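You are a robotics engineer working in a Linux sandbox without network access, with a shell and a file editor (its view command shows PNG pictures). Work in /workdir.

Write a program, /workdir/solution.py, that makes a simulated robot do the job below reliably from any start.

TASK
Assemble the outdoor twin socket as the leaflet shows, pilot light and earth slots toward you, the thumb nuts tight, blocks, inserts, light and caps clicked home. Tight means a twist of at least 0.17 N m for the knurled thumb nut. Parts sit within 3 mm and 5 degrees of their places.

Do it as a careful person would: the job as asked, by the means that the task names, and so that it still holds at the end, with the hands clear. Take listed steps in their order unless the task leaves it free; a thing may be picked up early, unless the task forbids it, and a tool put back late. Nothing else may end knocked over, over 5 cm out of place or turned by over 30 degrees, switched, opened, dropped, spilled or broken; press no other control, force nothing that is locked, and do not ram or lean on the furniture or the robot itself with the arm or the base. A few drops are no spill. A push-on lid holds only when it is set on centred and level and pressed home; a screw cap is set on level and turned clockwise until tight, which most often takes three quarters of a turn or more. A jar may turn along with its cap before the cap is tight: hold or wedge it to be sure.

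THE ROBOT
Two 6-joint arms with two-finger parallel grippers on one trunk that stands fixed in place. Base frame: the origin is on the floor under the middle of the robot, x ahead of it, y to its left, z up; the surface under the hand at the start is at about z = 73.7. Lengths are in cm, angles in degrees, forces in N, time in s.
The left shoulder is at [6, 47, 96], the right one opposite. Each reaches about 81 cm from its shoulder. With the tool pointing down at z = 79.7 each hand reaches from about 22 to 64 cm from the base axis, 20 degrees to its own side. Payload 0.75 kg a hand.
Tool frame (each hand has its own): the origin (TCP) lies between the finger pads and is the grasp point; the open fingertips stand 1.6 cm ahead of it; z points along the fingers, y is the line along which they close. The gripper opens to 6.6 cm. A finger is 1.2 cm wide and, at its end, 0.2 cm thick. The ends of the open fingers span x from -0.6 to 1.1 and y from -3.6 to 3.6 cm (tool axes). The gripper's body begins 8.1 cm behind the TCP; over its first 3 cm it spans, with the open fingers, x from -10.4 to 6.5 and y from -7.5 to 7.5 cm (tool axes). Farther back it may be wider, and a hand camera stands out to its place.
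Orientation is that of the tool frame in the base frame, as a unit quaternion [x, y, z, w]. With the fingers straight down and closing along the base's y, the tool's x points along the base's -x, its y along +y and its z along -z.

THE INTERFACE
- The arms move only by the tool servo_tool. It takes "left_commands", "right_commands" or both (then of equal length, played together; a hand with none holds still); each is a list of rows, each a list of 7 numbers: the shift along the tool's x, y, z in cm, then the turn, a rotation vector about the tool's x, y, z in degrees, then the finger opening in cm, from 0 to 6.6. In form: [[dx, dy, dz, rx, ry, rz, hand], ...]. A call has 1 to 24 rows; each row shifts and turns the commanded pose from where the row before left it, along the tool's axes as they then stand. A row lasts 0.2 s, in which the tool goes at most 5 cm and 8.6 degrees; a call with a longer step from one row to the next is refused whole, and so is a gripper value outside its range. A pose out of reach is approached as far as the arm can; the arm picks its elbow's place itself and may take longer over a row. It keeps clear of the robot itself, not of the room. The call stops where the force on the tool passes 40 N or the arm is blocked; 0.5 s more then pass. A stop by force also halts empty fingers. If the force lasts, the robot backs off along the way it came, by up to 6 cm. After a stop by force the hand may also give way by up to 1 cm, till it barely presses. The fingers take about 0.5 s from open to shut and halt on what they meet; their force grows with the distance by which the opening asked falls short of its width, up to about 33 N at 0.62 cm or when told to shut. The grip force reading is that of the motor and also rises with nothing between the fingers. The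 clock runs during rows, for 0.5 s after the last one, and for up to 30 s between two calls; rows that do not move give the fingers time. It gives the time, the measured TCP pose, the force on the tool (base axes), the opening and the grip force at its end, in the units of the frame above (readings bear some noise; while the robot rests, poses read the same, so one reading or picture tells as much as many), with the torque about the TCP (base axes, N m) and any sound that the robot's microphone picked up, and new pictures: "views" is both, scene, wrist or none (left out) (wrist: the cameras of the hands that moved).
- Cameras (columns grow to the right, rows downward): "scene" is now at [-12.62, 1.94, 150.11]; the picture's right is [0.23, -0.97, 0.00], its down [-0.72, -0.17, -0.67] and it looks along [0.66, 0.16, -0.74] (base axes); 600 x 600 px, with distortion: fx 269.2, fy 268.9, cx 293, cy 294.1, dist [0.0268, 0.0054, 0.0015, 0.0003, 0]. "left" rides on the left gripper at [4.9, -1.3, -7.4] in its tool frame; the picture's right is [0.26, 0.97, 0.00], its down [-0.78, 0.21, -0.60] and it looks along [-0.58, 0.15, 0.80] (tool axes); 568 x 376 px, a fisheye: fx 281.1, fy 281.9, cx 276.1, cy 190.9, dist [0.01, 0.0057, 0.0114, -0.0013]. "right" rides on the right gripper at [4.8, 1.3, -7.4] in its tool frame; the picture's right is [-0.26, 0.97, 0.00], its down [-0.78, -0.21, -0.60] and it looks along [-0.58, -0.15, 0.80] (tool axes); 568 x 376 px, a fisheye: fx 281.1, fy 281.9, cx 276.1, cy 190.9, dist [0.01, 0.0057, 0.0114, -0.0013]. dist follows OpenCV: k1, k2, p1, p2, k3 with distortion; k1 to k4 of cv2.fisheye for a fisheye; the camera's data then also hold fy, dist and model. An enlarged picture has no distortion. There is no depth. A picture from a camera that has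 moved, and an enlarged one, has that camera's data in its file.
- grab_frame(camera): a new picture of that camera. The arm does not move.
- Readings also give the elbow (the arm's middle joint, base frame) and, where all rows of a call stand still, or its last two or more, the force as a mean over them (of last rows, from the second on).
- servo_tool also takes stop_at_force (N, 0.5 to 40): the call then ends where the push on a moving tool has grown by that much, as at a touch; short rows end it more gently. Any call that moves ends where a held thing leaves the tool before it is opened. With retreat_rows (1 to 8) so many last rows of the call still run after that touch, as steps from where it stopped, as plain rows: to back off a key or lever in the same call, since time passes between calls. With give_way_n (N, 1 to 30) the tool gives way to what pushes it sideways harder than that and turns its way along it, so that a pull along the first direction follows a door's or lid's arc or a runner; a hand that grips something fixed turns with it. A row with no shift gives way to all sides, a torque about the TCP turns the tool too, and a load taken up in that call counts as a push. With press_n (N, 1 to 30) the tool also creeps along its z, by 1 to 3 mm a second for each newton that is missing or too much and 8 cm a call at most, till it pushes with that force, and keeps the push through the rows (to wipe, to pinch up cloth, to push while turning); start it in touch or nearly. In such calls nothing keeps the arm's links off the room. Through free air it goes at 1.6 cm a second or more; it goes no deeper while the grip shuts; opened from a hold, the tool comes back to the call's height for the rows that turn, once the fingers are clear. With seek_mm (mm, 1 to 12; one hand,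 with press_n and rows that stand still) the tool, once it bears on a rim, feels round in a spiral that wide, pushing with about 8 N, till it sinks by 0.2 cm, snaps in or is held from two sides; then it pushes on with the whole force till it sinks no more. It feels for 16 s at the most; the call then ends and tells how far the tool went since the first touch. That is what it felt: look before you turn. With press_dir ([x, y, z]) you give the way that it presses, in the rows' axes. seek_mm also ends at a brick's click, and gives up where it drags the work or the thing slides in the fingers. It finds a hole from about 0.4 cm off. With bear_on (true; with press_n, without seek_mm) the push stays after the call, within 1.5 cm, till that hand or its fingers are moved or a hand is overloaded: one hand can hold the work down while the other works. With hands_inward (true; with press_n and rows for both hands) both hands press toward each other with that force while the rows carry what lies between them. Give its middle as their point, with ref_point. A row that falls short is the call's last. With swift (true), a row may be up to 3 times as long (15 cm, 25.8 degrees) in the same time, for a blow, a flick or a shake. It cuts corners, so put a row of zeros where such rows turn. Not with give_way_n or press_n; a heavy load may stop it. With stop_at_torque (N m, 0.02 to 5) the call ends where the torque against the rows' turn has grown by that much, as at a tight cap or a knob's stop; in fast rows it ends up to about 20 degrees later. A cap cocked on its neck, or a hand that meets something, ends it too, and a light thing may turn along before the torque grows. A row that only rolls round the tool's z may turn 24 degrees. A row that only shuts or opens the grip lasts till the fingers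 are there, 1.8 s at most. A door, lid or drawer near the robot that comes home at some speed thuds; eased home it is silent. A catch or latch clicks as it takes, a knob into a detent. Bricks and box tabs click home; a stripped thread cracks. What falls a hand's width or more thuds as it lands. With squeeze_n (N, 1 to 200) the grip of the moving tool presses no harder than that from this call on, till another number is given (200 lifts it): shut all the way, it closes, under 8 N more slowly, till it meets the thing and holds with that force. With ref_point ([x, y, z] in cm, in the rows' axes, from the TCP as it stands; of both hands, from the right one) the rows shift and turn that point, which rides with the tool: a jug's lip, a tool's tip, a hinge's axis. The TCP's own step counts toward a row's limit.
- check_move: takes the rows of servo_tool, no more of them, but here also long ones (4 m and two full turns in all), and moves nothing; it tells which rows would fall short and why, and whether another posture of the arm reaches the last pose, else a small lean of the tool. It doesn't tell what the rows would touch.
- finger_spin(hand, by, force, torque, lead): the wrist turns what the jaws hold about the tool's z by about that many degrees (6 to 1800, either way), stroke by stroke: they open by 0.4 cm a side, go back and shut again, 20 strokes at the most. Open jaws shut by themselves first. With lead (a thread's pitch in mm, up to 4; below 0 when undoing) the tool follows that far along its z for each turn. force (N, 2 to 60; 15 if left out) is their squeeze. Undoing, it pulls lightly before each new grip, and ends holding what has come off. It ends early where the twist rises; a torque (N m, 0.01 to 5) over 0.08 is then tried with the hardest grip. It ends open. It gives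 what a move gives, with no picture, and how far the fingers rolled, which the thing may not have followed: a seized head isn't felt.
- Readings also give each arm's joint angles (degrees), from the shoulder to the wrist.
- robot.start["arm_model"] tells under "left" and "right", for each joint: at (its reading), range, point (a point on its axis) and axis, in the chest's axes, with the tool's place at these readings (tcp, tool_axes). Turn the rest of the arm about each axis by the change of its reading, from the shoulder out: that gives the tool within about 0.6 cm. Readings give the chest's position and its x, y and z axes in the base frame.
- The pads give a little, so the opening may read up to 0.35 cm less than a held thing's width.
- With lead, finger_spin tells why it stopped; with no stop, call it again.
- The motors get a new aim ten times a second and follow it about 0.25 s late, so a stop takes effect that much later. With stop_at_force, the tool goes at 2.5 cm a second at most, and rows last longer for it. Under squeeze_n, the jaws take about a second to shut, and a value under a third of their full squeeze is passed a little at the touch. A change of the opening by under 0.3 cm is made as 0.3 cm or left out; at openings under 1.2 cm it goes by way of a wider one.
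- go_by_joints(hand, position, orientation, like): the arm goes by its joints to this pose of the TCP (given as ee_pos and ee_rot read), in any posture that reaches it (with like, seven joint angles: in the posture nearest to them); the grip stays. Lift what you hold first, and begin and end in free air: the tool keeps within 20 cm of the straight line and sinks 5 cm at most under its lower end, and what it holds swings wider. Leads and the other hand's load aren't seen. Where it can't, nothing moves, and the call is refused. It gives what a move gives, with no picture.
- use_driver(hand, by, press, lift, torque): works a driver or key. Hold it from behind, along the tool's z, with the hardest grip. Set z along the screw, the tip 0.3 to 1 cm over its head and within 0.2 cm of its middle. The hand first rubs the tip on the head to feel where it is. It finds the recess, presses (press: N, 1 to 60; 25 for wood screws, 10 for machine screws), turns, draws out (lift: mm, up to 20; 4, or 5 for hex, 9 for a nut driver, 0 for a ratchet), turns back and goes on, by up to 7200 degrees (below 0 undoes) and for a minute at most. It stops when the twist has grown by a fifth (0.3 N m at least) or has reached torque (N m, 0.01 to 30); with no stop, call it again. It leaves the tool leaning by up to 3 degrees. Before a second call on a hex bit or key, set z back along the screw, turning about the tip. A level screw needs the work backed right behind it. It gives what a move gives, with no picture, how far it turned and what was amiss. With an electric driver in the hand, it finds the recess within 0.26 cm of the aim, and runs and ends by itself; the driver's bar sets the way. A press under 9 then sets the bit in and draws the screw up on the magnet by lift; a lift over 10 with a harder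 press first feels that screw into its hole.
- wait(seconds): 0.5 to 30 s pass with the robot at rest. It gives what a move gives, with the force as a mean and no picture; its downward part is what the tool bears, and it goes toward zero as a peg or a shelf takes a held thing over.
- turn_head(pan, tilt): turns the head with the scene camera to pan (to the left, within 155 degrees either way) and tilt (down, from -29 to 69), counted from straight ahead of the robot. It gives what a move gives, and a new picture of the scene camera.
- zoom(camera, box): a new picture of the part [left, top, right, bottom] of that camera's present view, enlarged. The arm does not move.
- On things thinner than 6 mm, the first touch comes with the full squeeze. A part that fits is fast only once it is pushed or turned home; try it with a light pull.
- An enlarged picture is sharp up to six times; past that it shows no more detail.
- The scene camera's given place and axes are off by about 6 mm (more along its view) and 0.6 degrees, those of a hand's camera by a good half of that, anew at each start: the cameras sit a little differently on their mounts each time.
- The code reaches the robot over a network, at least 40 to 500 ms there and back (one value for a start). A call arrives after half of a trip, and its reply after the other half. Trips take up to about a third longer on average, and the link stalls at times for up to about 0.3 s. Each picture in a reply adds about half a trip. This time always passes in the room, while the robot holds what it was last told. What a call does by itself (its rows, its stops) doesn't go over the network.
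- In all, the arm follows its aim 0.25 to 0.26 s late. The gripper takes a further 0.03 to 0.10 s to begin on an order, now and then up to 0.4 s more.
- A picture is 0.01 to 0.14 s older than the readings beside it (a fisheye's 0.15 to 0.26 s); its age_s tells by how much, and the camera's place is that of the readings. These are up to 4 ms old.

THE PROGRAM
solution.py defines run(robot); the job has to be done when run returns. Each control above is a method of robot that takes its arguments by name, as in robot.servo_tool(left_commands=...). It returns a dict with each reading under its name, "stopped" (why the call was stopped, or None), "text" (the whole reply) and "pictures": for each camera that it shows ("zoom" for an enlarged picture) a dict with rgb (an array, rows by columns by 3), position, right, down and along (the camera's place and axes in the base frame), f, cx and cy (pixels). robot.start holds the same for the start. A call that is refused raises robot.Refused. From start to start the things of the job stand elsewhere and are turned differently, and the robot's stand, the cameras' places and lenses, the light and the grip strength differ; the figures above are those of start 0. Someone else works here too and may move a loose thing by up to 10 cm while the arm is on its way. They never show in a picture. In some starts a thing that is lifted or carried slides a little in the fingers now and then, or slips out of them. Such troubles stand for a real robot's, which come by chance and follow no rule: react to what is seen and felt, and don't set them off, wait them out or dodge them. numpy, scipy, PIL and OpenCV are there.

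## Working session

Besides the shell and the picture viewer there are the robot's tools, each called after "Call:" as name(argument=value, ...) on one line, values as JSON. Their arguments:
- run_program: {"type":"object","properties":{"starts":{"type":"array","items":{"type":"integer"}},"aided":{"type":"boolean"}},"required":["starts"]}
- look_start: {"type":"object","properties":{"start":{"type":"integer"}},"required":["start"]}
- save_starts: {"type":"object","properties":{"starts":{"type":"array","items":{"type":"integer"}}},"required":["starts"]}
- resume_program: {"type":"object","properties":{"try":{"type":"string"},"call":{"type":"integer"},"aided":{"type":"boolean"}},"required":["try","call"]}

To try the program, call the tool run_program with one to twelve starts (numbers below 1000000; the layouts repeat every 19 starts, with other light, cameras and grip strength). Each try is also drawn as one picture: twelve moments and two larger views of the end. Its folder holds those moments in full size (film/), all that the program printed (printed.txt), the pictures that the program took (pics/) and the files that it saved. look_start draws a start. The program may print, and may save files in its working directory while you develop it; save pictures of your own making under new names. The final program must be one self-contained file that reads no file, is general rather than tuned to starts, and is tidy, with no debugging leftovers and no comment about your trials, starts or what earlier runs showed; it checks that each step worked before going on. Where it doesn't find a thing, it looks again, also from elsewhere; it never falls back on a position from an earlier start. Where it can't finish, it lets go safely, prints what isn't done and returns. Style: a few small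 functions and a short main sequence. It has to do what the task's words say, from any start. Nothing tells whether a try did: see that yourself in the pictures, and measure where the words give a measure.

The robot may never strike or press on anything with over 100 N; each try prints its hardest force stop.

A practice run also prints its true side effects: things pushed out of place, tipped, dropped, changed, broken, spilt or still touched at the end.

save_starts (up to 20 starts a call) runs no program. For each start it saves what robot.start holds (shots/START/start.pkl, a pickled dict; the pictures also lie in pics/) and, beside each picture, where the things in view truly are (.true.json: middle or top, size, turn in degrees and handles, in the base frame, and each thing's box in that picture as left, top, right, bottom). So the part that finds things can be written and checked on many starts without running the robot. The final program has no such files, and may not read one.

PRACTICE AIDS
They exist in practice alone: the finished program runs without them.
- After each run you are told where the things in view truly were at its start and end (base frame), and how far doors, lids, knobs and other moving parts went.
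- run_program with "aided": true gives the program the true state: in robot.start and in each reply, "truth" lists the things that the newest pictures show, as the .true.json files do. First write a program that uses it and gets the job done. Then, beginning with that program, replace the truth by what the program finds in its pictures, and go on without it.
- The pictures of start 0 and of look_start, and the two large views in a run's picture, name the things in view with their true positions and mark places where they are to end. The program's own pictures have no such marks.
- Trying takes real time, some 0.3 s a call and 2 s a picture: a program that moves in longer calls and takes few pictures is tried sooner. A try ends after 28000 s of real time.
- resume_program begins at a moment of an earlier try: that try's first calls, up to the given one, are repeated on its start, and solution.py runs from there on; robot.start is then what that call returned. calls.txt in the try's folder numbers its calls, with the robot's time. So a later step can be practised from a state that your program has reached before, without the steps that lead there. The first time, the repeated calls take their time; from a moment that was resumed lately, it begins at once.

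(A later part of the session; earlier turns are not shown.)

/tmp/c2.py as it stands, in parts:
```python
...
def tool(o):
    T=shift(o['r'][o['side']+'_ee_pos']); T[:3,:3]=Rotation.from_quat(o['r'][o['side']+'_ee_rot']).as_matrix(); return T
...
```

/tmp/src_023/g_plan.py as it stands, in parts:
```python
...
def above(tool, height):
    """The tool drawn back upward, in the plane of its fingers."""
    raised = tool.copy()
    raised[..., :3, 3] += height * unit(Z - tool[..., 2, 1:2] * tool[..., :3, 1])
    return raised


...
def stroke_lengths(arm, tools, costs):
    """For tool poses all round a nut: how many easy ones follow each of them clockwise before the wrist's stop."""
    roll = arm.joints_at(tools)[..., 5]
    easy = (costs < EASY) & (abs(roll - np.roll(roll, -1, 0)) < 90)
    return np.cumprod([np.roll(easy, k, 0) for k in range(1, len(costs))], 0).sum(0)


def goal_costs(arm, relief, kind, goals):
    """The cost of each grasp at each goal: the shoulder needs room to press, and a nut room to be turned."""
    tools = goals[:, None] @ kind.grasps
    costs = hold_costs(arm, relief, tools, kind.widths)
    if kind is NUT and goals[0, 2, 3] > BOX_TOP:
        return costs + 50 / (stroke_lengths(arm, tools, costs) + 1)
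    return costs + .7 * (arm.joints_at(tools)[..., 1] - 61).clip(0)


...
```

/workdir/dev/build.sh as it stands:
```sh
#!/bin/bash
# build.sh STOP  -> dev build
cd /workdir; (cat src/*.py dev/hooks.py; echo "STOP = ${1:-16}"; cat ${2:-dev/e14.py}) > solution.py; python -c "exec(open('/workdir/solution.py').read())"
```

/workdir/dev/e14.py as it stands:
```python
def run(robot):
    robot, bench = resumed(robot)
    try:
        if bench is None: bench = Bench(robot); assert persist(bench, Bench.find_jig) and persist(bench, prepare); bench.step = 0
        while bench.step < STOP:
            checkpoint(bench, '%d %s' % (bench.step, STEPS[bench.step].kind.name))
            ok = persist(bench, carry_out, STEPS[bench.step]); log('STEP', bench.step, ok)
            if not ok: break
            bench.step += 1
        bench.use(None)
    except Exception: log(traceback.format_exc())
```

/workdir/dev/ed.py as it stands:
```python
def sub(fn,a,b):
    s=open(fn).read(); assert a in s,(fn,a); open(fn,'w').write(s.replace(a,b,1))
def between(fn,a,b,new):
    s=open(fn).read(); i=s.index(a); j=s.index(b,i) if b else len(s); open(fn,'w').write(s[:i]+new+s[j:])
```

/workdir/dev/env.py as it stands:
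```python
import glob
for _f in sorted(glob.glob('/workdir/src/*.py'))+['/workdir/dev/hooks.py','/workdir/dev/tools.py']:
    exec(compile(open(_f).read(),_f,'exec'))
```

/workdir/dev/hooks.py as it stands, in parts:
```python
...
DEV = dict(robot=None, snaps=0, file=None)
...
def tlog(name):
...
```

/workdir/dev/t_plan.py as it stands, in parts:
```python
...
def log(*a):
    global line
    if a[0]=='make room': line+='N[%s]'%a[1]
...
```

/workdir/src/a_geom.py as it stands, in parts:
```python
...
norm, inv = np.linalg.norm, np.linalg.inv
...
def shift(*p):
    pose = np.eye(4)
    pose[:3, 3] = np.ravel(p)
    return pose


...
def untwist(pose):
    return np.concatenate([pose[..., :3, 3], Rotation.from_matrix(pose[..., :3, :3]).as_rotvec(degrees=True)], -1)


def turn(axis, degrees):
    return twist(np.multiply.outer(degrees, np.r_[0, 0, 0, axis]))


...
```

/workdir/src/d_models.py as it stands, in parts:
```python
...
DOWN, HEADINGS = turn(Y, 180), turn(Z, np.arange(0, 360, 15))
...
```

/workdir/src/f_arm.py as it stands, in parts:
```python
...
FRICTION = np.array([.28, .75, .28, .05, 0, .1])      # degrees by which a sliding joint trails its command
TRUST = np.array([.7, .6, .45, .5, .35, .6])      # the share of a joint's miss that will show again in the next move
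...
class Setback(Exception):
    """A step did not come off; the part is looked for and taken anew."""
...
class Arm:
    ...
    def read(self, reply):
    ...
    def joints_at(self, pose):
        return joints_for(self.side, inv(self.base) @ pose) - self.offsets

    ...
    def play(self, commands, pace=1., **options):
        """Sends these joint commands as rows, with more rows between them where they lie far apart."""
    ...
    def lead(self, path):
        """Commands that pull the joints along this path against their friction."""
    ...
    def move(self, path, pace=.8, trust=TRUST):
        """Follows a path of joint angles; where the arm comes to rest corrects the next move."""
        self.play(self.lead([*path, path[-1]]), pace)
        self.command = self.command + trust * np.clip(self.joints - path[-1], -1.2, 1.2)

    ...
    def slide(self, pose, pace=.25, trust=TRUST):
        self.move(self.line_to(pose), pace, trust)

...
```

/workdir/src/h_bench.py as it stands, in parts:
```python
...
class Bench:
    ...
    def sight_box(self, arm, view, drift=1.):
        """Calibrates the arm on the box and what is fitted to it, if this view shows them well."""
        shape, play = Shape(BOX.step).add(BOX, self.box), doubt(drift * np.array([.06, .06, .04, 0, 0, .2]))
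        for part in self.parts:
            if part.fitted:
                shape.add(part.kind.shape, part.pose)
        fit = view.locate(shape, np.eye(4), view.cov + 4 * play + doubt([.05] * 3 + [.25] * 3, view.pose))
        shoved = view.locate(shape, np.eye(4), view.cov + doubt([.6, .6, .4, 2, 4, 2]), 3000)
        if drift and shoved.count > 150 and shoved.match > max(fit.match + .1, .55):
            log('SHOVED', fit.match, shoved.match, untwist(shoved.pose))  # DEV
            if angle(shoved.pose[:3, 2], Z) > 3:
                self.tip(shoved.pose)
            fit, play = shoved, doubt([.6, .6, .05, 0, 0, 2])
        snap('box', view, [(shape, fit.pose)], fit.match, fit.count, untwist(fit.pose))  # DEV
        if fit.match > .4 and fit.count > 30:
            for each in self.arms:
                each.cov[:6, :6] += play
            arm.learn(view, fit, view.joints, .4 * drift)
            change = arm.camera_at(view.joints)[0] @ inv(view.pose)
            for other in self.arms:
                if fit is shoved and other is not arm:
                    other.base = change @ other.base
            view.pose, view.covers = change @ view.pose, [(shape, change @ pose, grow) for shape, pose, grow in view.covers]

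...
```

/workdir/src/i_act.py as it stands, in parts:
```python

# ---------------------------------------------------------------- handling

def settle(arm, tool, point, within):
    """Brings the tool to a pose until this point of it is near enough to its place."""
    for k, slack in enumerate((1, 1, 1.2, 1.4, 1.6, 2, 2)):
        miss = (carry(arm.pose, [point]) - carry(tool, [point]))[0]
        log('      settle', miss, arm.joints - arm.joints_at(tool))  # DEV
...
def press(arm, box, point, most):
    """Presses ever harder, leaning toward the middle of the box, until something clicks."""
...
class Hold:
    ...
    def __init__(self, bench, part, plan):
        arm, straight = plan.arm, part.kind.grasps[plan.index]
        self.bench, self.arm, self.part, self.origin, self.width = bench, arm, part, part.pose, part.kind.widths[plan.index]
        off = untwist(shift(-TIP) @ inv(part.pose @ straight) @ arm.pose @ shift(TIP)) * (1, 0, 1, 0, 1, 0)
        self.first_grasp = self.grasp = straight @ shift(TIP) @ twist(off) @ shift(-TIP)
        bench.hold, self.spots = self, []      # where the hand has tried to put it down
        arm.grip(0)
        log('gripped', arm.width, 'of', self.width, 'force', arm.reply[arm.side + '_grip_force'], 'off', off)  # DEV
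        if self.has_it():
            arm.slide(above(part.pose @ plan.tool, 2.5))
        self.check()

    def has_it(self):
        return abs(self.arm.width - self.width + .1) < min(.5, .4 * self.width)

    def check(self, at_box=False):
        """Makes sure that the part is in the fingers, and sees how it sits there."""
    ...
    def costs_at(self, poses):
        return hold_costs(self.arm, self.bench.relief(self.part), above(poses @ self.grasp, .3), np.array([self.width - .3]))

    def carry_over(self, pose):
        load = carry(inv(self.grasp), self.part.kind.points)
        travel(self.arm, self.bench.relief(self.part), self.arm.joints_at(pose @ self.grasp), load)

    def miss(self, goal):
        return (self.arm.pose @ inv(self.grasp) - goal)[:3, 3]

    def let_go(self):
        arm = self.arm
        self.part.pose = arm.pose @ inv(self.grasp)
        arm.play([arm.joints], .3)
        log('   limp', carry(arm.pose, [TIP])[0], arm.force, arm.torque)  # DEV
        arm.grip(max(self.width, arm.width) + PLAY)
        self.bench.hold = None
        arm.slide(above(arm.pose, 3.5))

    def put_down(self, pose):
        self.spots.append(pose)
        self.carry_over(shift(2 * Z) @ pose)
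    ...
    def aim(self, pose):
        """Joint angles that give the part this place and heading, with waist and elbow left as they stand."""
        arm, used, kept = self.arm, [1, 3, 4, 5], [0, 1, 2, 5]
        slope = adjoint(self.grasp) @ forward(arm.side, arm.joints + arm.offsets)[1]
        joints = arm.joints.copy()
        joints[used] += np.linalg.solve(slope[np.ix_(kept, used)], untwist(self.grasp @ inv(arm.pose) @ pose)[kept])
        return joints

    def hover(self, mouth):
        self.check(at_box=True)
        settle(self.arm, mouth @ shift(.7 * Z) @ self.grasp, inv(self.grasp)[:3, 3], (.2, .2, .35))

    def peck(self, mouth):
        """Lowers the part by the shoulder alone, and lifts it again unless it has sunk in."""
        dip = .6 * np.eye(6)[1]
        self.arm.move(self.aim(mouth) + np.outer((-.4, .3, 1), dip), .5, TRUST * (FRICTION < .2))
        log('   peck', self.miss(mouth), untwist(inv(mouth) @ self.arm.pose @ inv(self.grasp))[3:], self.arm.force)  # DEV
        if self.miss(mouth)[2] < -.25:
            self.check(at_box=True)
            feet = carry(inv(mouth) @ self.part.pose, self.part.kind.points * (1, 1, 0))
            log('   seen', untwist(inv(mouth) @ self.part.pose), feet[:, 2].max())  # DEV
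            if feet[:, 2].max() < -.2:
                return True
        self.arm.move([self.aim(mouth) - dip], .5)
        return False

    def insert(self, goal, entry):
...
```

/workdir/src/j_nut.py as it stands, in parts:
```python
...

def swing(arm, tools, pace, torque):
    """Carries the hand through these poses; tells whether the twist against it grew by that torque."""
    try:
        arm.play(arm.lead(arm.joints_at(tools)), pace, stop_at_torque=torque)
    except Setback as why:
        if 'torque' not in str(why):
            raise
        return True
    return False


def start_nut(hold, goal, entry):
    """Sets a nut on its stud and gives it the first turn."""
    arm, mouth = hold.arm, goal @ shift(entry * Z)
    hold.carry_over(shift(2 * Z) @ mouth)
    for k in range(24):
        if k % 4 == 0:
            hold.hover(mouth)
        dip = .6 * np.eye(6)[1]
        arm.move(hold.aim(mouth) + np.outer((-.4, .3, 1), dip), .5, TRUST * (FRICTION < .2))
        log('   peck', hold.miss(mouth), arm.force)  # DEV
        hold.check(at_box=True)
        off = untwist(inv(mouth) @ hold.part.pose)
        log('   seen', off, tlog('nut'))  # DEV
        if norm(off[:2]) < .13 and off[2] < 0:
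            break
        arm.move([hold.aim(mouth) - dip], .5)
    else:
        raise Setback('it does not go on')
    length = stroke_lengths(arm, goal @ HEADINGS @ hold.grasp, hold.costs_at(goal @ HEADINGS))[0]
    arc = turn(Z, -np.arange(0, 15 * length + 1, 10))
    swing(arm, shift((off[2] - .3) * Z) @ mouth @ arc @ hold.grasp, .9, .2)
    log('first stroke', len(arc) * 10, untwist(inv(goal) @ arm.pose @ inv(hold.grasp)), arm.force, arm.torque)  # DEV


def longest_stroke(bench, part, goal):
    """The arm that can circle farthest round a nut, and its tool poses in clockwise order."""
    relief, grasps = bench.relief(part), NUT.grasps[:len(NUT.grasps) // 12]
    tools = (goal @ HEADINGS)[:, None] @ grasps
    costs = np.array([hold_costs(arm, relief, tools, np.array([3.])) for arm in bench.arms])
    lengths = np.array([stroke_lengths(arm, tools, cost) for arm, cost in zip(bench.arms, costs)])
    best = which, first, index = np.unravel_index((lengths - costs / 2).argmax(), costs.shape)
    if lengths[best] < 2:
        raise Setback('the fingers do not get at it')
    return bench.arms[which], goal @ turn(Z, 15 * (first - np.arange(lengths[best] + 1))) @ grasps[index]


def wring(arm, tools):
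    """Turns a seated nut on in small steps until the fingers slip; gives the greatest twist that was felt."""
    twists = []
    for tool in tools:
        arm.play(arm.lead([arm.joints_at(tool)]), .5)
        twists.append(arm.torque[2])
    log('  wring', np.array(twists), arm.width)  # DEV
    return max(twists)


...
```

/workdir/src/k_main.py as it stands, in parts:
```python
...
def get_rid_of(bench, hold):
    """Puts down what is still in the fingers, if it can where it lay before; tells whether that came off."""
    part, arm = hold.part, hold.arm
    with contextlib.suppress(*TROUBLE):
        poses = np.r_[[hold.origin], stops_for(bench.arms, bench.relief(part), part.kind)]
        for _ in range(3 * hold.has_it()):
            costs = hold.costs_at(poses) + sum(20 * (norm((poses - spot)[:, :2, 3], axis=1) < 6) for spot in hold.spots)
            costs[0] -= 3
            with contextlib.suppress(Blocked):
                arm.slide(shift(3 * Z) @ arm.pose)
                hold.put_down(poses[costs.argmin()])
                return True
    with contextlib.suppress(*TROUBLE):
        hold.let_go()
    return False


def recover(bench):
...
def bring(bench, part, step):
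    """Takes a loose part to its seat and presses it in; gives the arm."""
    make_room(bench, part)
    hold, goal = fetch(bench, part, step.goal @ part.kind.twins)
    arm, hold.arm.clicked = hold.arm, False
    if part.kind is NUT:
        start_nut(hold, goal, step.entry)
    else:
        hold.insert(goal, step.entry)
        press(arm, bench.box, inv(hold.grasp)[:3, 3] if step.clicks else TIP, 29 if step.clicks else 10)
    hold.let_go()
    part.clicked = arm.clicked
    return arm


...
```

```bash
cd /workdir; rm -rf /tmp/src_024; cp -r src /tmp/src_024; cat dev/ed.py; cat > /tmp/e.py <<'E'
exec(open('/workdir/dev/ed.py').read())
sub('src/h_bench.py','shoved.count > 150','shoved.count > 100')
f='src/i_act.py'
sub(f,'''# ---------------------------------------------------------------- handling

''','''# ---------------------------------------------------------------- handling

DIP = .6 * np.eye(6)[1]      # a small nod of the shoulder


''')
sub(f,'''        bench.hold, self.spots = self, []      # where the hand has tried to put it down
''','''        self.spots = []      # where the hand has tried to put it down
        bench.hold, self.seated, arm.clicked = self, False, False
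''')
sub(f,'''        arm.slide(above(arm.pose, 3.5))

''','''        arm.slide(above(arm.pose, 3.5))
        self.part.clicked = arm.clicked

''')
sub(f,'''    def peck(self, mouth):
        """Lowers the part by the shoulder alone, and lifts it again unless it has sunk in."""
        dip = .6 * np.eye(6)[1]
        self.arm.move(self.aim(mouth) + np.outer((-.4, .3, 1), dip), .5, TRUST * (FRICTION < .2))
        log('   peck', self.miss(mouth), untwist(inv(mouth) @ self.arm.pose @ inv(self.grasp))[3:], self.arm.force)  # DEV
''','''    def lower(self, mouth):
        """Lowers the part onto its seat by the shoulder alone, which keeps its aim best."""
        self.arm.move(self.aim(mouth) + np.outer((-.4, .3, 1), DIP), .5, TRUST * (FRICTION < .2))
        log('   peck', self.miss(mouth), untwist(inv(mouth) @ self.arm.pose @ inv(self.grasp))[3:], self.arm.force)  # DEV

    def peck(self, mouth):
        """Lowers the part, and lifts it again unless it has sunk in."""
        self.lower(mouth)
''')
sub(f,'''            if feet[:, 2].max() < -.2:
                return True
        self.arm.move([self.aim(mouth) - dip], .5)
        return False
''','''            self.seated = feet[:, 2].max() < -.2
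        if not self.seated:
            self.arm.move([self.aim(mouth) - DIP], .5)
        return self.seated
''')
f='src/j_nut.py'
between(f,'def swing(','def longest_stroke','''def swing(arm, tools, pace, torque):
    """Carries the hand through these poses; tells whether the twist against it grew by that torque or the fingers slipped."""
    try:
        arm.play(arm.lead(arm.joints_at(tools)), pace, stop_at_torque=torque)
    except Setback as why:
        if 'torque' not in str(why) and 'left the tool' not in str(why):
            raise
        return True
    return False


def set_on(hold, mouth, within):
    """Lowers a nut onto its stud. Unless it sits in the middle, it is turned back out of the thread and lifted again."""
    hold.lower(mouth)
    hold.seated = True
    hold.check(at_box=True)
    off = untwist(inv(mouth) @ hold.part.pose)
    log('   seen', off, tlog('nut'))  # DEV
    if norm(off[:2]) > within or off[2] > .25:
        hold.arm.move(hold.aim(mouth @ turn(Z, 8)) + np.outer((1, 1, -1), DIP), .5)
        hold.seated = False
    return hold.seated


def start_nut(hold, goal, entry):
    """Sets a nut on its stud and gives it the first turn."""
    arm, mouth = hold.arm, goal @ shift(entry * Z)
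    hold.carry_over(shift(2 * Z) @ mouth)
    for _ in range(4):
        hold.hover(mouth)
        if any(set_on(hold, mouth, within) for within in (.15, .18, .2, .2)):
            length = stroke_lengths(arm, goal @ HEADINGS @ hold.grasp, hold.costs_at(goal @ HEADINGS))[0]
            arc = turn(Z, -np.arange(0, 15 * length + 1, 10))
            swing(arm, shift((hold.miss(mouth)[2] - .3) * Z) @ mouth @ arc @ hold.grasp, .9, .2)
            log('first stroke', len(arc) * 10, untwist(inv(goal) @ arm.pose @ inv(hold.grasp)), arm.force, arm.torque)  # DEV
            return
    raise Setback('it does not go on')


def longest_stroke''')
sub(f,'''        arm.play(arm.lead([arm.joints_at(tool)]), .5)
''','''        swing(arm, tool[None], .5, 1.)
''')
f='src/k_main.py'
sub(f,'range(3 * hold.has_it())','range(3 * (hold.has_it() and not hold.seated))')
sub(f,'''"""Puts down what is still in the fingers, if it can where it lay before; tells whether that came off."""''',
 '''"""Puts down what is in the fingers and not yet in its seat, if it can where it lay before; tells whether that came off."""''')
sub(f,'''    arm, hold.arm.clicked = hold.arm, False
''','')
sub(f,'press(arm, bench.box, inv(hold.grasp)','press(hold.arm, bench.box, inv(hold.grasp)')
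sub(f,'''    hold.let_go()
    part.clicked = arm.clicked
    return arm
''','''    hold.let_go()
    return hold.arm
''')
sub('src/g_plan.py','costs + .7 * (arm.joints_at(tools)[..., 1] - 61).clip(0)','costs + (arm.joints_at(tools)[..., 1] - 60).clip(0) ** 2 / 6')
E
python /tmp/e.py; sed -n 1,50p src/j_nut.py; cat dev/t_plan.py
```

```text
def sub(fn,a,b):
    s=open(fn).read(); assert a in s,(fn,a); open(fn,'w').write(s.replace(a,b,1))
def between(fn,a,b,new):
    s=open(fn).read(); i=s.index(a); j=s.index(b,i) if b else len(s); open(fn,'w').write(s[:i]+new+s[j:])


# ---------------------------------------------------------------- the thumb nuts

TIGHT = .22      # N m: the twist that is asked for, and the wrist's own friction


def swing(arm, tools, pace, torque):
    """Carries the hand through these poses; tells whether the twist against it grew by that torque or the fingers slipped."""
    try:
        arm.play(arm.lead(arm.joints_at(tools)), pace, stop_at_torque=torque)
    except Setback as why:
        if 'torque' not in str(why) and 'left the tool' not in str(why):
            raise
        return True
    return False


def set_on(hold, mouth, within):
    """Lowers a nut onto its stud. Unless it sits in the middle, it is turned back out of the thread and lifted again."""
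    hold.lower(mouth)
    hold.seated = True
    hold.check(at_box=True)
    off = untwist(inv(mouth) @ hold.part.pose)
    log('   seen', off, tlog('nut'))  # DEV
    if norm(off[:2]) > within or off[2] > .25:
        hold.arm.move(hold.aim(mouth @ turn(Z, 8)) + np.outer((1, 1, -1), DIP), .5)
        hold.seated = False
    return hold.seated


def start_nut(hold, goal, entry):
    """Sets a nut on its stud and gives it the first turn."""
    arm, mouth = hold.arm, goal @ shift(entry * Z)
    hold.carry_over(shift(2 * Z) @ mouth)
    for _ in range(4):
        hold.hover(mouth)
        if any(set_on(hold, mouth, within) for within in (.15, .18, .2, .2)):
            length = stroke_lengths(arm, goal @ HEADINGS @ hold.grasp, hold.costs_at(goal @ HEADINGS))[0]
            arc = turn(Z, -np.arange(0, 15 * length + 1, 10))
            swing(arm, shift((hold.miss(mouth)[2] - .3) * Z) @ mouth @ arc @ hold.grasp, .9, .2)
            log('first stroke', len(arc) * 10, untwist(inv(goal) @ arm.pose @ inv(hold.grasp)), arm.force, arm.torque)  # DEV
            return
    raise Setback('it does not go on')


def longest_strokedef longest_stroke(bench, part, goal):
    """The arm that can circle farthest round a nut, and its tool poses in clockwise order."""
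    relief, grasps = bench.relief(part), NUT.grasps[:len(NUT.grasps) // 12]
    tools = (goal @ HEADINGS)[:, None] @ grasps
exec(open('/workdir/dev/env.py').read())
def log(*a):
    global line
    if a[0]=='make room': line+='N[%s]'%a[1]
seed=int(sys.argv[1])
class Hold(Hold):
    def __init__(s,b,part,plan):
        global line,total
        k=part.kind; s.bench,s.arm,s.part,s.width,s.grasp=b,plan.arm,part,k.widths[plan.index],k.grasps[plan.index]
        s.at=part.middle[:2].round(); take=takes(b.arms,b.relief(part),part)[0][b.arms.index(s.arm),plan.index]; line+=s.arm.side[0]; total+=1
        if take>5.5: line+='(take %.0f t%d)'%(take,angle(-Z,(part.pose@plan.tool)[:3,2]))
    def put_down(s,pose):
        global line
        c=s.costs_at(pose[None])[0]; s.part.pose=pose
        if line.count(':')==1: line+='%s%s>%s'%(s.part.kind.name[:3],s.at,pose[:2,3].round())
        if c>5.5 and s.part.kind is not NUT: line+='(put %.0f t%d)'%(c,angle(-Z,(pose@s.grasp)[:3,2]))
reach_for=lambda *a:0
Bench.confirm=lambda s,p:0
def recover(b):
    global line; line+='!'
for st in map(int,sys.argv[2:]):
    b=layout(st,np.random.default_rng(seed*100+st) if seed else None); line='clear:'; total=0; t0=time.time()
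    clear_the_back(b)
    for step in STEPS:
        k=step.kind; part=b.nearest(k,step.goal); line+=' '+k.name[:2]+':'
        try:
            make_room(b,part)
            h,g=fetch(b,part,step.goal@k.twins); h.put_down(g)
        except Setback: line+='NOWAY%s'%part.middle.round()
        part.pose,part.fitted=step.goal,True
    print(st,total,'%.0fs'%(time.time()-t0),line,flush=True)
```

```bash
cd /workdir; sed -i 's/def longest_strokedef longest_stroke/def longest_stroke/' src/j_nut.py; (timeout 560 python dev/t_plan.py 0 2 9 10 11 12 > /tmp/p1.txt 2>&1 &  timeout 560 python dev/t_plan.py 0 14 15 16 17 18 > /tmp/p2.txt 2>&1; wait); cat /tmp/p1.txt /tmp/p2.txt | sed -E 's/ +/ /g' | cut -c1-420
```

```text
2 21 17s clear: bl:rr re:r(put 6 t57)l(put 6 t12) gr:l(put 7 t42) gr:rl gr:r ga:l pa:l nu:l nu:r nu:l nu:r in:r in:rl li:rr ca:r ca:r
9 24 18s clear: bl:rl re:rrl gr:rrl gr:l gr:r ga:l pa:l nu:l nu:r nu:rl nu:r in:r in:rl li:rr ca:l ca:r
10 25 23s clear:lins[12. -5.]>[ -3. -17.] bl:rrl re:rl gr:rrl gr:l gr:r ga:l pa:l nu:l nu:r nu:rl nu:r in:rl in:rl li:r ca:l ca:l
11 26 20s clear: bl:rrl re:rl gr:rrl gr:ll gr:r ga:l pa:l nu:rl nu:r nu:rl nu:r in:r in:rl li:r ca:l ca:rl
12 25 27s clear:lnut[12. 4.]>[ 4. 12.]l(take 6 t36)ins[11. -3.]>[-11. -2.] bl:rrl re:rl gr:l gr:rl gr:rr ga:l pa:l nu:l nu:r nu:rl nu:r in:l in:r li:r(take 8 t16)r ca:l ca:r
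14 26 26s clear:l(take 9 t30)cap[13. 4.]>[-13. 9.] bl:rrl re:rl gr:rrl gr:l gr:rr ga:l pa:l nu:l nu:r nu:rl nu:r in:rr in:rl li:r ca:l ca:r
15 24 22s clear: bl:rr re:rr gr:rr gr:rl gr:r ga:l pa:l nu:rl nu:r nu:rl nu:r in:r in:rl li:rr ca:r ca:r
16 27 28s clear:lins[10. 2.]>[ 7. 12.]r(take 10 t28)cap[10. -8.]>[ 5. -17.] bl:rrl re:rl gr:rrl gr:l gr:r ga:l pa:l nu:rl nu:r nu:rl nu:r in:l in:rl li:rr ca:r ca:l
17 24 22s clear:lins[11. 3.]>[ 7. 12.] bl:rl re:rrl gr:l gr:rl gr:r ga:l pa:l nu:rl nu:r nu:rl nu:r in:l in:r li:rr ca:r ca:r
18 26 21s clear:r(take 7 t39)gro[12. -7.]>[ 5. -20.] bl:rrl re:rl gr:rll gr:rl gr:r ga:l pa:l nu:l nu:r nu:rl nu:r in:r in:rl li:rr ca:l ca:l
```

```bash
cd /workdir
dev/build.sh 16
```

```text
(no output)
```

Call:
run_program(starts=[104,105,106,107,109,110,111,112,113], aided=true)

```text
start 104: the program ran to its end; ended at 1853 s after 980 calls; force stops 0; side effects: none; picture: runs/025_start104/film.png
truly, at the start (base frame, cm): orange gasket middle [37.5, 29.2, 76.3], turned -87.0 degrees; blue socket panel middle [52.4, 29.9, 77.1], turned -87.0 degrees; grey cable grommet middle [44.7, 16.9, 76.4], turned 48.0 degrees; grey cable grommet middle [33.9, 3.7, 76.4], turned -15.0 degrees; red terminal block middle [32.8, -27.1, 75.7], turned -54.0 degrees; blue terminal block middle [35.3, -23.1, 75.7], turned 176.0 degrees; green terminal block middle [37.1, -13.4, 75.7], turned 91.0 degrees; knurled thumb nut middle [33.8, 17.5, 75.5], turned 110.0 degrees; knurled thumb nut middle [36.8, -6.4, 75.5], turned -105.0 degrees; knurled thumb nut middle [40.6, -25.7, 75.5], turned 170.0 degrees; knurled thumb nut middle [45.7, -19.9, 75.5], turned 107.0 degrees; cream socket insert middle [64.1, -32.5, 75.6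], turned 39.0 degrees; grey weather cap middle [49.6, -31.9, 75.8], turned 12.0 degrees; cream socket insert middle [49.6, -14.0, 76.6], turned -68.0 degrees; grey weather cap middle [34.4, 9.5, 76.2], turned -87.0 degrees; red pilot light middle [49.6, -19.4, 75.7], turned -78.0 degrees
truly, at the end (base frame, cm): orange gasket middle [48.7, 5.7, 80.9], turned -88.0 degrees; blue socket panel middle [48.7, 5.7, 82.2], turned -88.0 degrees; grey cable grommet middle [48.3, 14.1, 79.1], turned 92.0 degrees; grey cable grommet middle [49.0, -2.6, 79.1], turned -88.0 degrees; red terminal block middle [48.5, 10.2, 76.5], turned -87.0 degrees; blue terminal block middle [48.6, 5.8, 76.5], turned 93.0 degrees; green terminal block middle [48.8, 1.4, 76.5], turned 93.0 degrees; knurled thumb nut middle [44.2, 13.2, 82.6], turned -133.0 degrees; knurled thumb nut middle [53.1, -1.7, 82.6], turned -2.0 degrees; knurled thumb nut middle [44.9, -2.0, 82.6], turned -85.0 degrees; knurled thumb nut middle [52.4, 13.5, 82.6], turned -130.0 degrees; grey weather cap middle [48.6, 8.7, 83.3], turned 174.0 degrees; grey weather cap middle [48.8, 2.7, 83.3], turned 78.0 degrees; red pilot light middle [45.1, 5.6, 82.2], turned -149.0 degrees

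start 105: the program ran to its end; ended at 694 s after 420 calls; force stops 0; side effects: none; picture: runs/025_start105/film.png
truly, at the start (base frame, cm): orange gasket middle [45.2, 27.6, 75.7], turned -94.0 degrees; blue socket panel middle [60.1, 26.5, 76.5], turned -94.0 degrees; grey cable grommet middle [44.5, -8.5, 75.8], turned 79.0 degrees; grey cable grommet middle [52.1, -35.8, 74.8], turned 170.0 degrees; red terminal block middle [32.9, -26.4, 75.1], turned 115.0 degrees; blue terminal block middle [38.4, -19.1, 75.1], turned 132.0 degrees; green terminal block middle [34.4, -20.9, 75.1], turned -89.0 degrees; knurled thumb nut middle [40.3, 3.3, 74.9], turned 123.0 degrees; knurled thumb nut middle [62.3, -27.8, 74.9], turned 123.0 degrees; knurled thumb nut middle [51.6, -23.0, 74.9], turned -94.0 degrees; knurled thumb nut middle [51.2, -28.0, 74.9], turned -94.0 degrees; cream socket insert middle [64.6, -2.6, 76.0], turned 143.0 degrees; grey weather cap middle [37.9, -3.3, 75.5], turned -114.0 degrees; cream socket insert middle [63.1, -20.1, 76.0], turned 60.0 degrees; grey weather cap middle [37.4, 11.1, 75.5], turned -176.0 degrees; red pilot light middle [46.5, -31.2, 75.1], turned -98.0 degrees
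truly, at the end (base frame, cm): orange gasket middle [45.2, 27.6, 75.7], turned -94.0 degrees; blue socket panel middle [60.1, 26.5, 76.5], turned -94.0 degrees; grey cable grommet middle [44.5, -8.5, 75.8], turned 79.0 degrees; grey cable grommet middle [52.1, -35.8, 74.8], turned 170.0 degrees; red terminal block middle [53.7, 7.4, 75.9], turned 86.0 degrees; blue terminal block middle [53.4, 3.0, 75.9], turned 87.0 degrees; green terminal block middle [34.4, -20.9, 75.1], turned -89.0 degrees; knurled thumb nut middle [40.3, 3.3, 74.9], turned 123.0 degrees; knurled thumb nut middle [62.4, -27.8, 74.9], turned 123.0 degrees; knurled thumb nut middle [51.6, -23.0, 74.9], turned -94.0 degrees; knurled thumb nut middle [51.2, -28.0, 74.9], turned -94.0 degrees; cream socket insert middle [54.1, -13.1, 76.0], turned -169.0 degrees; grey weather cap middle [37.9, -3.3, 75.5], turned -114.0 degrees; cream socket insert middle [63.1, -20.1, 76.0], turned 60.0 degrees; grey weather cap middle [37.4, 11.1, 75.5], turned -176.0 degrees; red pilot light middle [45.9, -31.1, 75.1], turned 172.0 degrees
Giving up: no grasp takes it to its place.

start 106: the program ran to its end; ended at 2433 s after 1153 calls; force stops 0; side effects: none; picture: runs/025_start106/film.png
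truly, at the start (base frame, cm): orange gasket middle [43.4, 28.5, 76.9], turned -92.0 degrees; blue socket panel middle [58.4, 27.9, 77.6], turned -92.0 degrees; grey cable grommet middle [65.3, 12.6, 77.0], turned -127.0 degrees; grey cable grommet middle [37.0, -10.2, 77.0], turned 73.0 degrees; red terminal block middle [37.9, -18.3, 76.6], turned -92.0 degrees; blue terminal block middle [34.1, -22.7, 76.2], turned -83.0 degrees; green terminal block middle [34.7, -13.8, 76.2], turned 84.0 degrees; knurled thumb nut middle [66.3, -16.0, 75.1], turned 84.0 degrees; knurled thumb nut middle [43.7, -34.3, 75.1], turned 143.0 degrees; knurled thumb nut middle [49.9, -21.2, 76.1], turned 47.0 degrees; knurled thumb nut middle [51.0, -26.9, 76.1], turned -92.0 degrees; cream socket insert middle [67.7, -33.0, 76.1], turned 50.0 degrees; grey weather cap middle [59.5, -27.7, 76.7], turned -92.0 degrees; cream socket insert middle [45.7, -12.8, 77.1], turned -175.0 degrees; grey weather cap middle [38.5, 15.7, 76.7], turned 92.0 degrees; red pilot light middle [45.3, -29.5, 76.2], turned 71.0 degrees
truly, at the end (base frame, cm): orange gasket middle [52.3, 3.8, 81.5], turned 87.0 degrees; blue socket panel middle [52.3, 3.9, 82.7], turned -93.0 degrees; grey cable grommet middle [52.6, 12.2, 79.7], turned -93.0 degrees; grey cable grommet middle [51.9, -4.5, 79.7], turned -93.0 degrees; red terminal block middle [52.5, 8.3, 77.1], turned -93.0 degrees; blue terminal block middle [52.3, 3.9, 77.1], turned 87.0 degrees; green terminal block middle [52.1, -0.5, 77.1], turned 87.0 degrees; knurled thumb nut middle [48.5, 11.7, 83.2], turned -117.0 degrees; knurled thumb nut middle [47.8, -3.5, 83.2], turned -40.0 degrees; knurled thumb nut middle [56.0, -3.9, 83.2],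 turned -161.0 degrees; knurled thumb nut middle [56.7, 11.3, 83.2], turned -25.0 degrees; grey weather cap middle [52.4, 6.9, 83.8], turned -17.0 degrees; cream socket insert middle [52.2, 0.9, 83.1], turned -93.0 degrees; grey weather cap middle [52.2, 0.9, 83.8], turned -57.0 degrees; red pilot light middle [48.7, 4.0, 82.7], turned 153.0 degrees; white face plate middle [55.8, -66.6, 76.2], turned -92.0 degrees

start 107: the program ran to its end; ended at 1971 s after 1061 calls; force stops 0; side effects: none; picture: runs/025_start107/film.png
truly, at the start (base frame, cm): orange gasket middle [36.5, 27.5, 77.4], turned -88.0 degrees; blue socket panel middle [51.4, 28.1, 78.2], turned -88.0 degrees; grey cable grommet middle [62.8, -5.9, 77.0], turned 111.0 degrees; grey cable grommet middle [52.7, -9.7, 77.5], turned -25.0 degrees; red terminal block middle [34.6, -30.3, 76.8], turned 101.0 degrees; blue terminal block middle [31.4, -13.3, 76.8], turned 101.0 degrees; green terminal block middle [34.6, -13.6, 77.2], turned -88.0 degrees; knurled thumb nut middle [59.3, 8.4, 76.6], turned -74.0 degrees; knurled thumb nut middle [43.6, -11.2, 76.6], turned 171.0 degrees; knurled thumb nut middle [46.3, -22.9, 76.6], turned 156.0 degrees; knurled thumb nut middle [44.4, -30.1, 76.6], turned 22.0 degrees; cream socket insert middle [58.1, 1.0, 77.7], turned 56.0 degrees; grey weather cap middle [57.6, -21.4, 77.2], turned 141.0 degrees; cream socket insert middle [64.2, -31.3, 76.7], turned 176.0 degrees; grey weather cap middle [34.4, 9.8, 77.2], turned -137.0 degrees; red pilot light middle [40.1, -22.4, 76.8], turned -112.0 degrees
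truly, at the end (base frame, cm): orange gasket middle [47.4, 4.0, 82.0], turned -88.0 degrees; blue socket panel middle [47.4, 3.9, 83.3], turned -88.0 degrees; grey cable grommet middle [47.8, -4.4, 80.2], turned -88.0 degrees; red terminal block middle [47.3, 8.3, 77.6], turned 92.0 degrees; blue terminal block middle [47.5, 3.9, 77.6], turned 93.0 degrees; green terminal block middle [47.6, -0.5, 77.6], turned -87.0 degrees; knurled thumb nut middle [43.1, 11.4, 83.7], turned -148.0 degrees; knurled thumb nut middle [51.9, -3.5, 83.7], turned -52.0 degrees; knurled thumb nut middle [51.2, 11.7, 83.7], turned -60.0 degrees; knurled thumb nut middle [43.7, -3.8, 83.7], turned 168.0 degrees; cream socket insert middle [47.6, 0.9, 83.6], turned -88.0 degrees; grey weather cap middle [47.3, 6.9, 84.3], turned 126.0 degrees; grey weather cap middle [47.5, 0.9, 84.3], turned 73.0 degrees; red pilot light middle [43.8, 3.8, 83.2], turned -158.0 degrees; white face plate middle [56.6, -66.2, 76.7], turned -88.0 degrees

start 109: the program ran to its end; ended at 2039 s after 986 calls; force stops 0; side effects: none; picture: runs/025_start109/film.png
truly, at the start (base frame, cm): orange gasket middle [34.2, 32.0, 77.4], turned -89.0 degrees; blue socket panel middle [49.2, 32.2, 78.1], turned -89.0 degrees; grey cable grommet middle [26.8, -5.2, 77.5], turned 131.0 degrees; grey cable grommet middle [57.7, -12.6, 77.5], turned 146.0 degrees; red terminal block middle [32.1, -13.2, 76.7], turned 55.0 degrees; blue terminal block middle [27.0, -14.4, 76.7], turned 159.0 degrees; green terminal block middle [26.9, -26.0, 76.7], turned 134.0 degrees; knurled thumb nut middle [57.6, -24.1, 76.6], turned -94.0 degrees; knurled thumb nut middle [29.2, 3.2, 76.6],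 turned -147.0 degrees; knurled thumb nut middle [43.2, -20.7, 76.6], turned 164.0 degrees; knurled thumb nut middle [39.2, -18.4, 76.6], turned 106.0 degrees; cream socket insert middle [36.4, -31.1, 76.6], turned 163.0 degrees; grey weather cap middle [51.3, -16.4, 77.2], turned 157.0 degrees; cream socket insert middle [54.0, -0.9, 77.6], turned 156.0 degrees; grey weather cap middle [57.2, 12.3, 77.2], turned -162.0 degrees; red pilot light middle [37.7, -24.6, 76.7], turned -29.0 degrees
truly, at the end (base frame, cm): orange gasket middle [44.5, 8.1, 82.0], turned -89.0 degrees; blue socket panel middle [44.6, 8.0, 83.2], turned -89.0 degrees; grey cable grommet middle [44.4, 16.4, 80.2], turned 91.0 degrees; grey cable grommet middle [44.6, -0.3, 80.2], turned 91.0 degrees; red terminal block middle [44.5, 12.4, 77.5], turned 91.0 degrees; blue terminal block middle [44.6, 8.0, 77.5], turned -89.0 degrees; green terminal block middle [44.6, 3.6, 77.5], turned -89.0 degrees; knurled thumb nut middle [40.6, 0.4, 83.7], turned -26.0 degrees; knurled thumb nut middle [40.4, 15.6, 83.7], turned -26.0 degrees; knurled thumb nut middle [48.6, 15.7, 83.7], turned -27.0 degrees; knurled thumb nut middle [48.8, 0.5, 83.7], turned -84.0 degrees; cream socket insert middle [44.5, 11.0, 83.5], turned -89.0 degrees; grey weather cap middle [44.5, 11.0, 84.3], turned 172.0 degrees; cream socket insert middle [44.6, 5.0, 83.5], turned -89.0 degrees; grey weather cap middle [44.6, 5.0, 84.3], turned 138.0 degrees; red pilot light middle [41.0, 7.9, 83.2], turned 142.0 degrees

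start 110: the program ran to its end; ended at 2488 s after 1177 calls; force stops 0; side effects: none; picture: runs/025_start110/film.png
truly, at the start (base frame, cm): orange gasket middle [42.3, 25.1, 75.7], turned -97.0 degrees; blue socket panel middle [57.2, 23.3, 76.4], turned -97.0 degrees; grey cable grommet middle [41.5, -20.7, 75.7], turned -61.0 degrees; grey cable grommet middle [62.5, -18.9, 74.8], turned -161.0 degrees; red terminal block middle [28.0, -30.7, 75.0], turned 50.0 degrees; blue terminal block middle [32.3, -21.2, 75.0], turned -147.0 degrees; green terminal block middle [29.1, -15.7, 75.0], turned 39.0 degrees; knurled thumb nut middle [29.9, -9.9, 74.9], turned 139.0 degrees; knurled thumb nut middle [57.6, -9.5, 74.9], turned -62.0 degrees; knurled thumb nut middle [36.2, -33.2, 74.9], turned 124.0 degrees; knurled thumb nut middle [45.7, -30.7, 74.9], turned -97.0 degrees; cream socket insert middle [41.7, -37.4, 75.3], turned -115.0 degrees; grey weather cap middle [54.1, -32.2, 75.5], turned -97.0 degrees; cream socket insert middle [54.2, -20.9, 75.9], turned 127.0 degrees; grey weather cap middle [37.8, 2.9, 75.5], turned 65.0 degrees; red pilot light middle [42.2, -30.5, 75.0], turned 44.0 degrees
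truly, at the end (base frame, cm): orange gasket middle [49.6, 0.1, 80.3], turned 83.0 degrees; blue socket panel middle [49.5, 0.1, 81.5], turned -97.0 degrees; grey cable grommet middle [48.6, -8.2, 78.4], turned 83.0 degrees; red terminal block middle [50.1, 4.5, 75.8], turned -96.0 degrees; blue terminal block middle [49.5, 0.1, 75.8], turned -97.0 degrees; green terminal block middle [49.0, -4.3, 75.8], turned 83.0 degrees; knurled thumb nut middle [46.4, 8.1, 82.0], turned -110.0 degrees; knurled thumb nut middle [54.5, 7.1, 82.0], turned -167.0 degrees; knurled thumb nut middle [44.6, -7.0, 82.0], turned -127.0 degrees; knurled thumb nut middle [52.7, -7.9, 82.0], turned -165.0 degrees; cream socket insert middle [49.9, 3.1, 81.8], turned -97.0 degrees; grey weather cap middle [49.9, 3.1, 82.6], turned 53.0 degrees; grey weather cap middle [49.1, -2.9, 82.6], turned 137.0 degrees; red pilot light middle [45.9, 0.5, 81.5], turned -141.0 degrees; white face plate middle [47.5, -70.7, 75.0], turned -97.0 degrees

start 111: the program ran to its end; ended at 1974 s after 1137 calls; force stops 0; side effects: none; picture: runs/025_start111/film.png
truly, at the start (base frame, cm): orange gasket middle [37.9, 27.3, 76.0], turned -88.0 degrees; blue socket panel middle [52.9, 27.8, 76.8], turned -88.0 degrees; grey cable grommet middle [43.9, -18.1, 76.1], turned -76.0 degrees; grey cable grommet middle [34.8, -4.0, 76.1], turned 47.0 degrees; red terminal block middle [32.0, -13.0, 75.4], turned -91.0 degrees; blue terminal block middle [35.6, -29.4, 75.4], turned 129.0 degrees; green terminal block middle [32.1, -18.4, 75.4], turned 110.0 degrees; knurled thumb nut middle [47.5, -9.5, 75.2], turned -56.0 degrees; knurled thumb nut middle [61.4, -20.4, 75.2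], turned 122.0 degrees; knurled thumb nut middle [40.9, -26.8, 75.2], turned 106.0 degrees; knurled thumb nut middle [48.0, -28.5, 75.2], turned -65.0 degrees; cream socket insert middle [58.8, 5.8, 76.3], turned -85.0 degrees; grey weather cap middle [59.1, -3.7, 75.9], turned 6.0 degrees; cream socket insert middle [40.0, -36.3, 75.3], turned 134.0 degrees; grey weather cap middle [36.7, 11.0, 75.9], turned -15.0 degrees; red pilot light middle [45.6, -22.6, 75.4], turned -86.0 degrees
truly, at the end (base frame, cm): orange gasket middle [48.7, 3.7, 80.6], turned -88.0 degrees; blue socket panel middle [48.7, 3.6, 81.9], turned -88.0 degrees; grey cable grommet middle [49.1, -4.6, 78.8], turned 92.0 degrees; grey cable grommet middle [48.5, 12.0, 78.8], turned 92.0 degrees; red terminal block middle [48.6, 8.1, 76.2], turned 93.0 degrees; blue terminal block middle [48.8, 3.7, 76.2], turned 92.0 degrees; green terminal block middle [48.9, -0.7, 76.2], turned 93.0 degrees; knurled thumb nut middle [44.4, 11.2, 82.3], turned -19.0 degrees; knurled thumb nut middle [53.1, -3.8, 82.3], turned 166.0 degrees; knurled thumb nut middle [52.6, 11.4, 82.3], turned -160.0 degrees; knurled thumb nut middle [44.9, -4.0, 82.3], turned -7.0 degrees; cream socket insert middle [48.8, 0.6, 82.2], turned -88.0 degrees; grey weather cap middle [48.8, 0.6, 83.0], turned 37.0 degrees; cream socket insert middle [48.6, 6.6, 82.2], turned -88.0 degrees; grey weather cap middle [48.6, 6.6, 83.0], turned -167.0 degrees; red pilot light middle [45.1, 3.5, 81.9], turned 150.0 degrees

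start 112: the program ran to its end; ended at 2272 s after 1252 calls; force stops 0; side effects: none; picture: runs/025_start112/film.png
truly, at the start (base frame, cm): orange gasket middle [36.6, 24.9, 76.8], turned -87.0 degrees; blue socket panel middle [51.5, 25.7, 77.5], turned -87.0 degrees; grey cable grommet middle [31.5, -11.0, 76.9], turned 42.0 degrees; grey cable grommet middle [55.8, -13.3, 76.9], turned -147.0 degrees; red terminal block middle [33.1, -21.6, 76.1], turned -27.0 degrees; blue terminal block middle [36.5, -31.1, 76.1], turned 59.0 degrees; green terminal block middle [35.3, -16.3, 76.5], turned -87.0 degrees; knurled thumb nut middle [68.2, -22.6, 75.0], turned 90.0 degrees; knurled thumb nut middle [38.8, -37.8, 75.0], turned -79.0 degrees; knurled thumb nut middle [47.4, -31.9, 76.0], turned 41.0 degrees; knurled thumb nut middle [43.9, -23.8, 76.0], turned -103.0 degrees; cream socket insert middle [58.4, 4.6, 77.0], turned -96.0 degrees; grey weather cap middle [63.1, -32.2, 76.3], turned -173.0 degrees; cream socket insert middle [51.0, -38.8, 76.0], turned -49.0 degrees; grey weather cap middle [31.6, -4.9, 76.6], turned 91.0 degrees; red pilot light middle [43.2, -32.0, 76.1], turned 69.0 degrees
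truly, at the end (base frame, cm): orange gasket middle [47.3, 1.4, 82.0], turned 94.0 degrees; blue socket panel middle [47.5, 1.4, 83.2], turned -86.0 degrees; grey cable grommet middle [47.6, -7.0, 80.2], turned -86.0 degrees; red terminal block middle [46.5, 5.7, 77.6], turned 93.0 degrees; blue terminal block middle [46.7, 1.3, 77.6], turned -86.0 degrees; green terminal block middle [47.0, -3.0, 77.6], turned -87.0 degrees; knurled thumb nut middle [52.0, -6.0, 83.1], turned 160.0 degrees; knurled thumb nut middle [43.9, -6.4, 84.2], turned 154.0 degrees; knurled thumb nut middle [51.2, 9.2, 83.1], turned 141.0 degrees; knurled thumb nut middle [43.1, 8.8, 84.2], turned 20.0 degrees; cream socket insert middle [47.7, -1.6, 83.5], turned -86.0 degrees; grey weather cap middle [47.5, 4.4, 84.3], turned -68.0 degrees; grey weather cap middle [47.8, -1.6, 84.3], turned -118.0 degrees; red pilot light middle [43.9, 1.1, 83.7], turned 170.0 degrees; white face plate middle [58.2, -68.6, 76.1], turned -87.0 degrees

start 113: the program ran to its end; ended at 1947 s after 1121 calls; force stops 0; side effects: none; picture: runs/025_start113/film.png
truly, at the start (base frame, cm): orange gasket middle [40.9, 27.2, 75.7], turned -92.0 degrees; blue socket panel middle [55.9, 26.8, 76.5], turned -92.0 degrees; grey cable grommet middle [62.1, -4.2, 75.8], turned 76.0 degrees; grey cable grommet middle [40.9, -37.0, 74.8], turned 67.0 degrees; red terminal block middle [35.2, -21.5, 75.1], turned -59.0 degrees; blue terminal block middle [36.0, -28.0, 75.1], turned 81.0 degrees; green terminal block middle [31.2, -16.4, 75.1], turned 169.0 degrees; knurled thumb nut middle [31.2, -2.6, 74.9], turned -94.0 degrees; knurled thumb nut middle [61.7, -27.8, 74.9],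 turned -89.0 degrees; knurled thumb nut middle [48.4, -31.4, 74.9], turned 41.0 degrees; knurled thumb nut middle [49.2, -26.7, 74.9], turned -179.0 degrees; cream socket insert middle [62.6, -17.9, 76.0], turned 167.0 degrees; grey weather cap middle [39.0, -11.2, 75.6], turned -107.0 degrees; cream socket insert middle [55.3, -25.6, 76.0], turned -172.0 degrees; grey weather cap middle [37.5, 7.5, 75.6], turned -75.0 degrees; red pilot light middle [45.5, -21.5, 75.1], turned -11.0 degrees
truly, at the end (base frame, cm): orange gasket middle [50.4, 3.0, 80.3], turned 88.0 degrees; blue socket panel middle [50.4, 3.0, 81.6], turned -92.0 degrees; grey cable grommet middle [50.7, 11.3, 78.5], turned -92.0 degrees; grey cable grommet middle [50.2, -5.4, 78.5], turned -92.0 degrees; red terminal block middle [50.6, 7.4, 75.9], turned 88.0 degrees; blue terminal block middle [50.4, 3.0, 75.9], turned 88.0 degrees; green terminal block middle [50.3, -1.4, 75.9], turned 88.0 degrees; knurled thumb nut middle [46.6, 10.7, 82.0], turned 18.0 degrees; knurled thumb nut middle [54.8, 10.4, 82.0], turned 134.0 degrees; knurled thumb nut middle [46.1, -4.5, 82.0], turned 103.0 degrees; knurled thumb nut middle [54.3, -4.7, 82.0], turned -97.0 degrees; grey weather cap middle [50.5, 6.0, 82.7], turned 179.0 degrees; cream socket insert middle [50.5, 6.0, 81.9], turned -92.0 degrees; grey weather cap middle [50.3, 0.0, 82.7], turned 170.0 degrees; red pilot light middle [46.8, 3.1, 81.6], turned -129.0 degrees; white face plate middle [54.9, -67.7, 75.0], turned -92.0 degrees
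```

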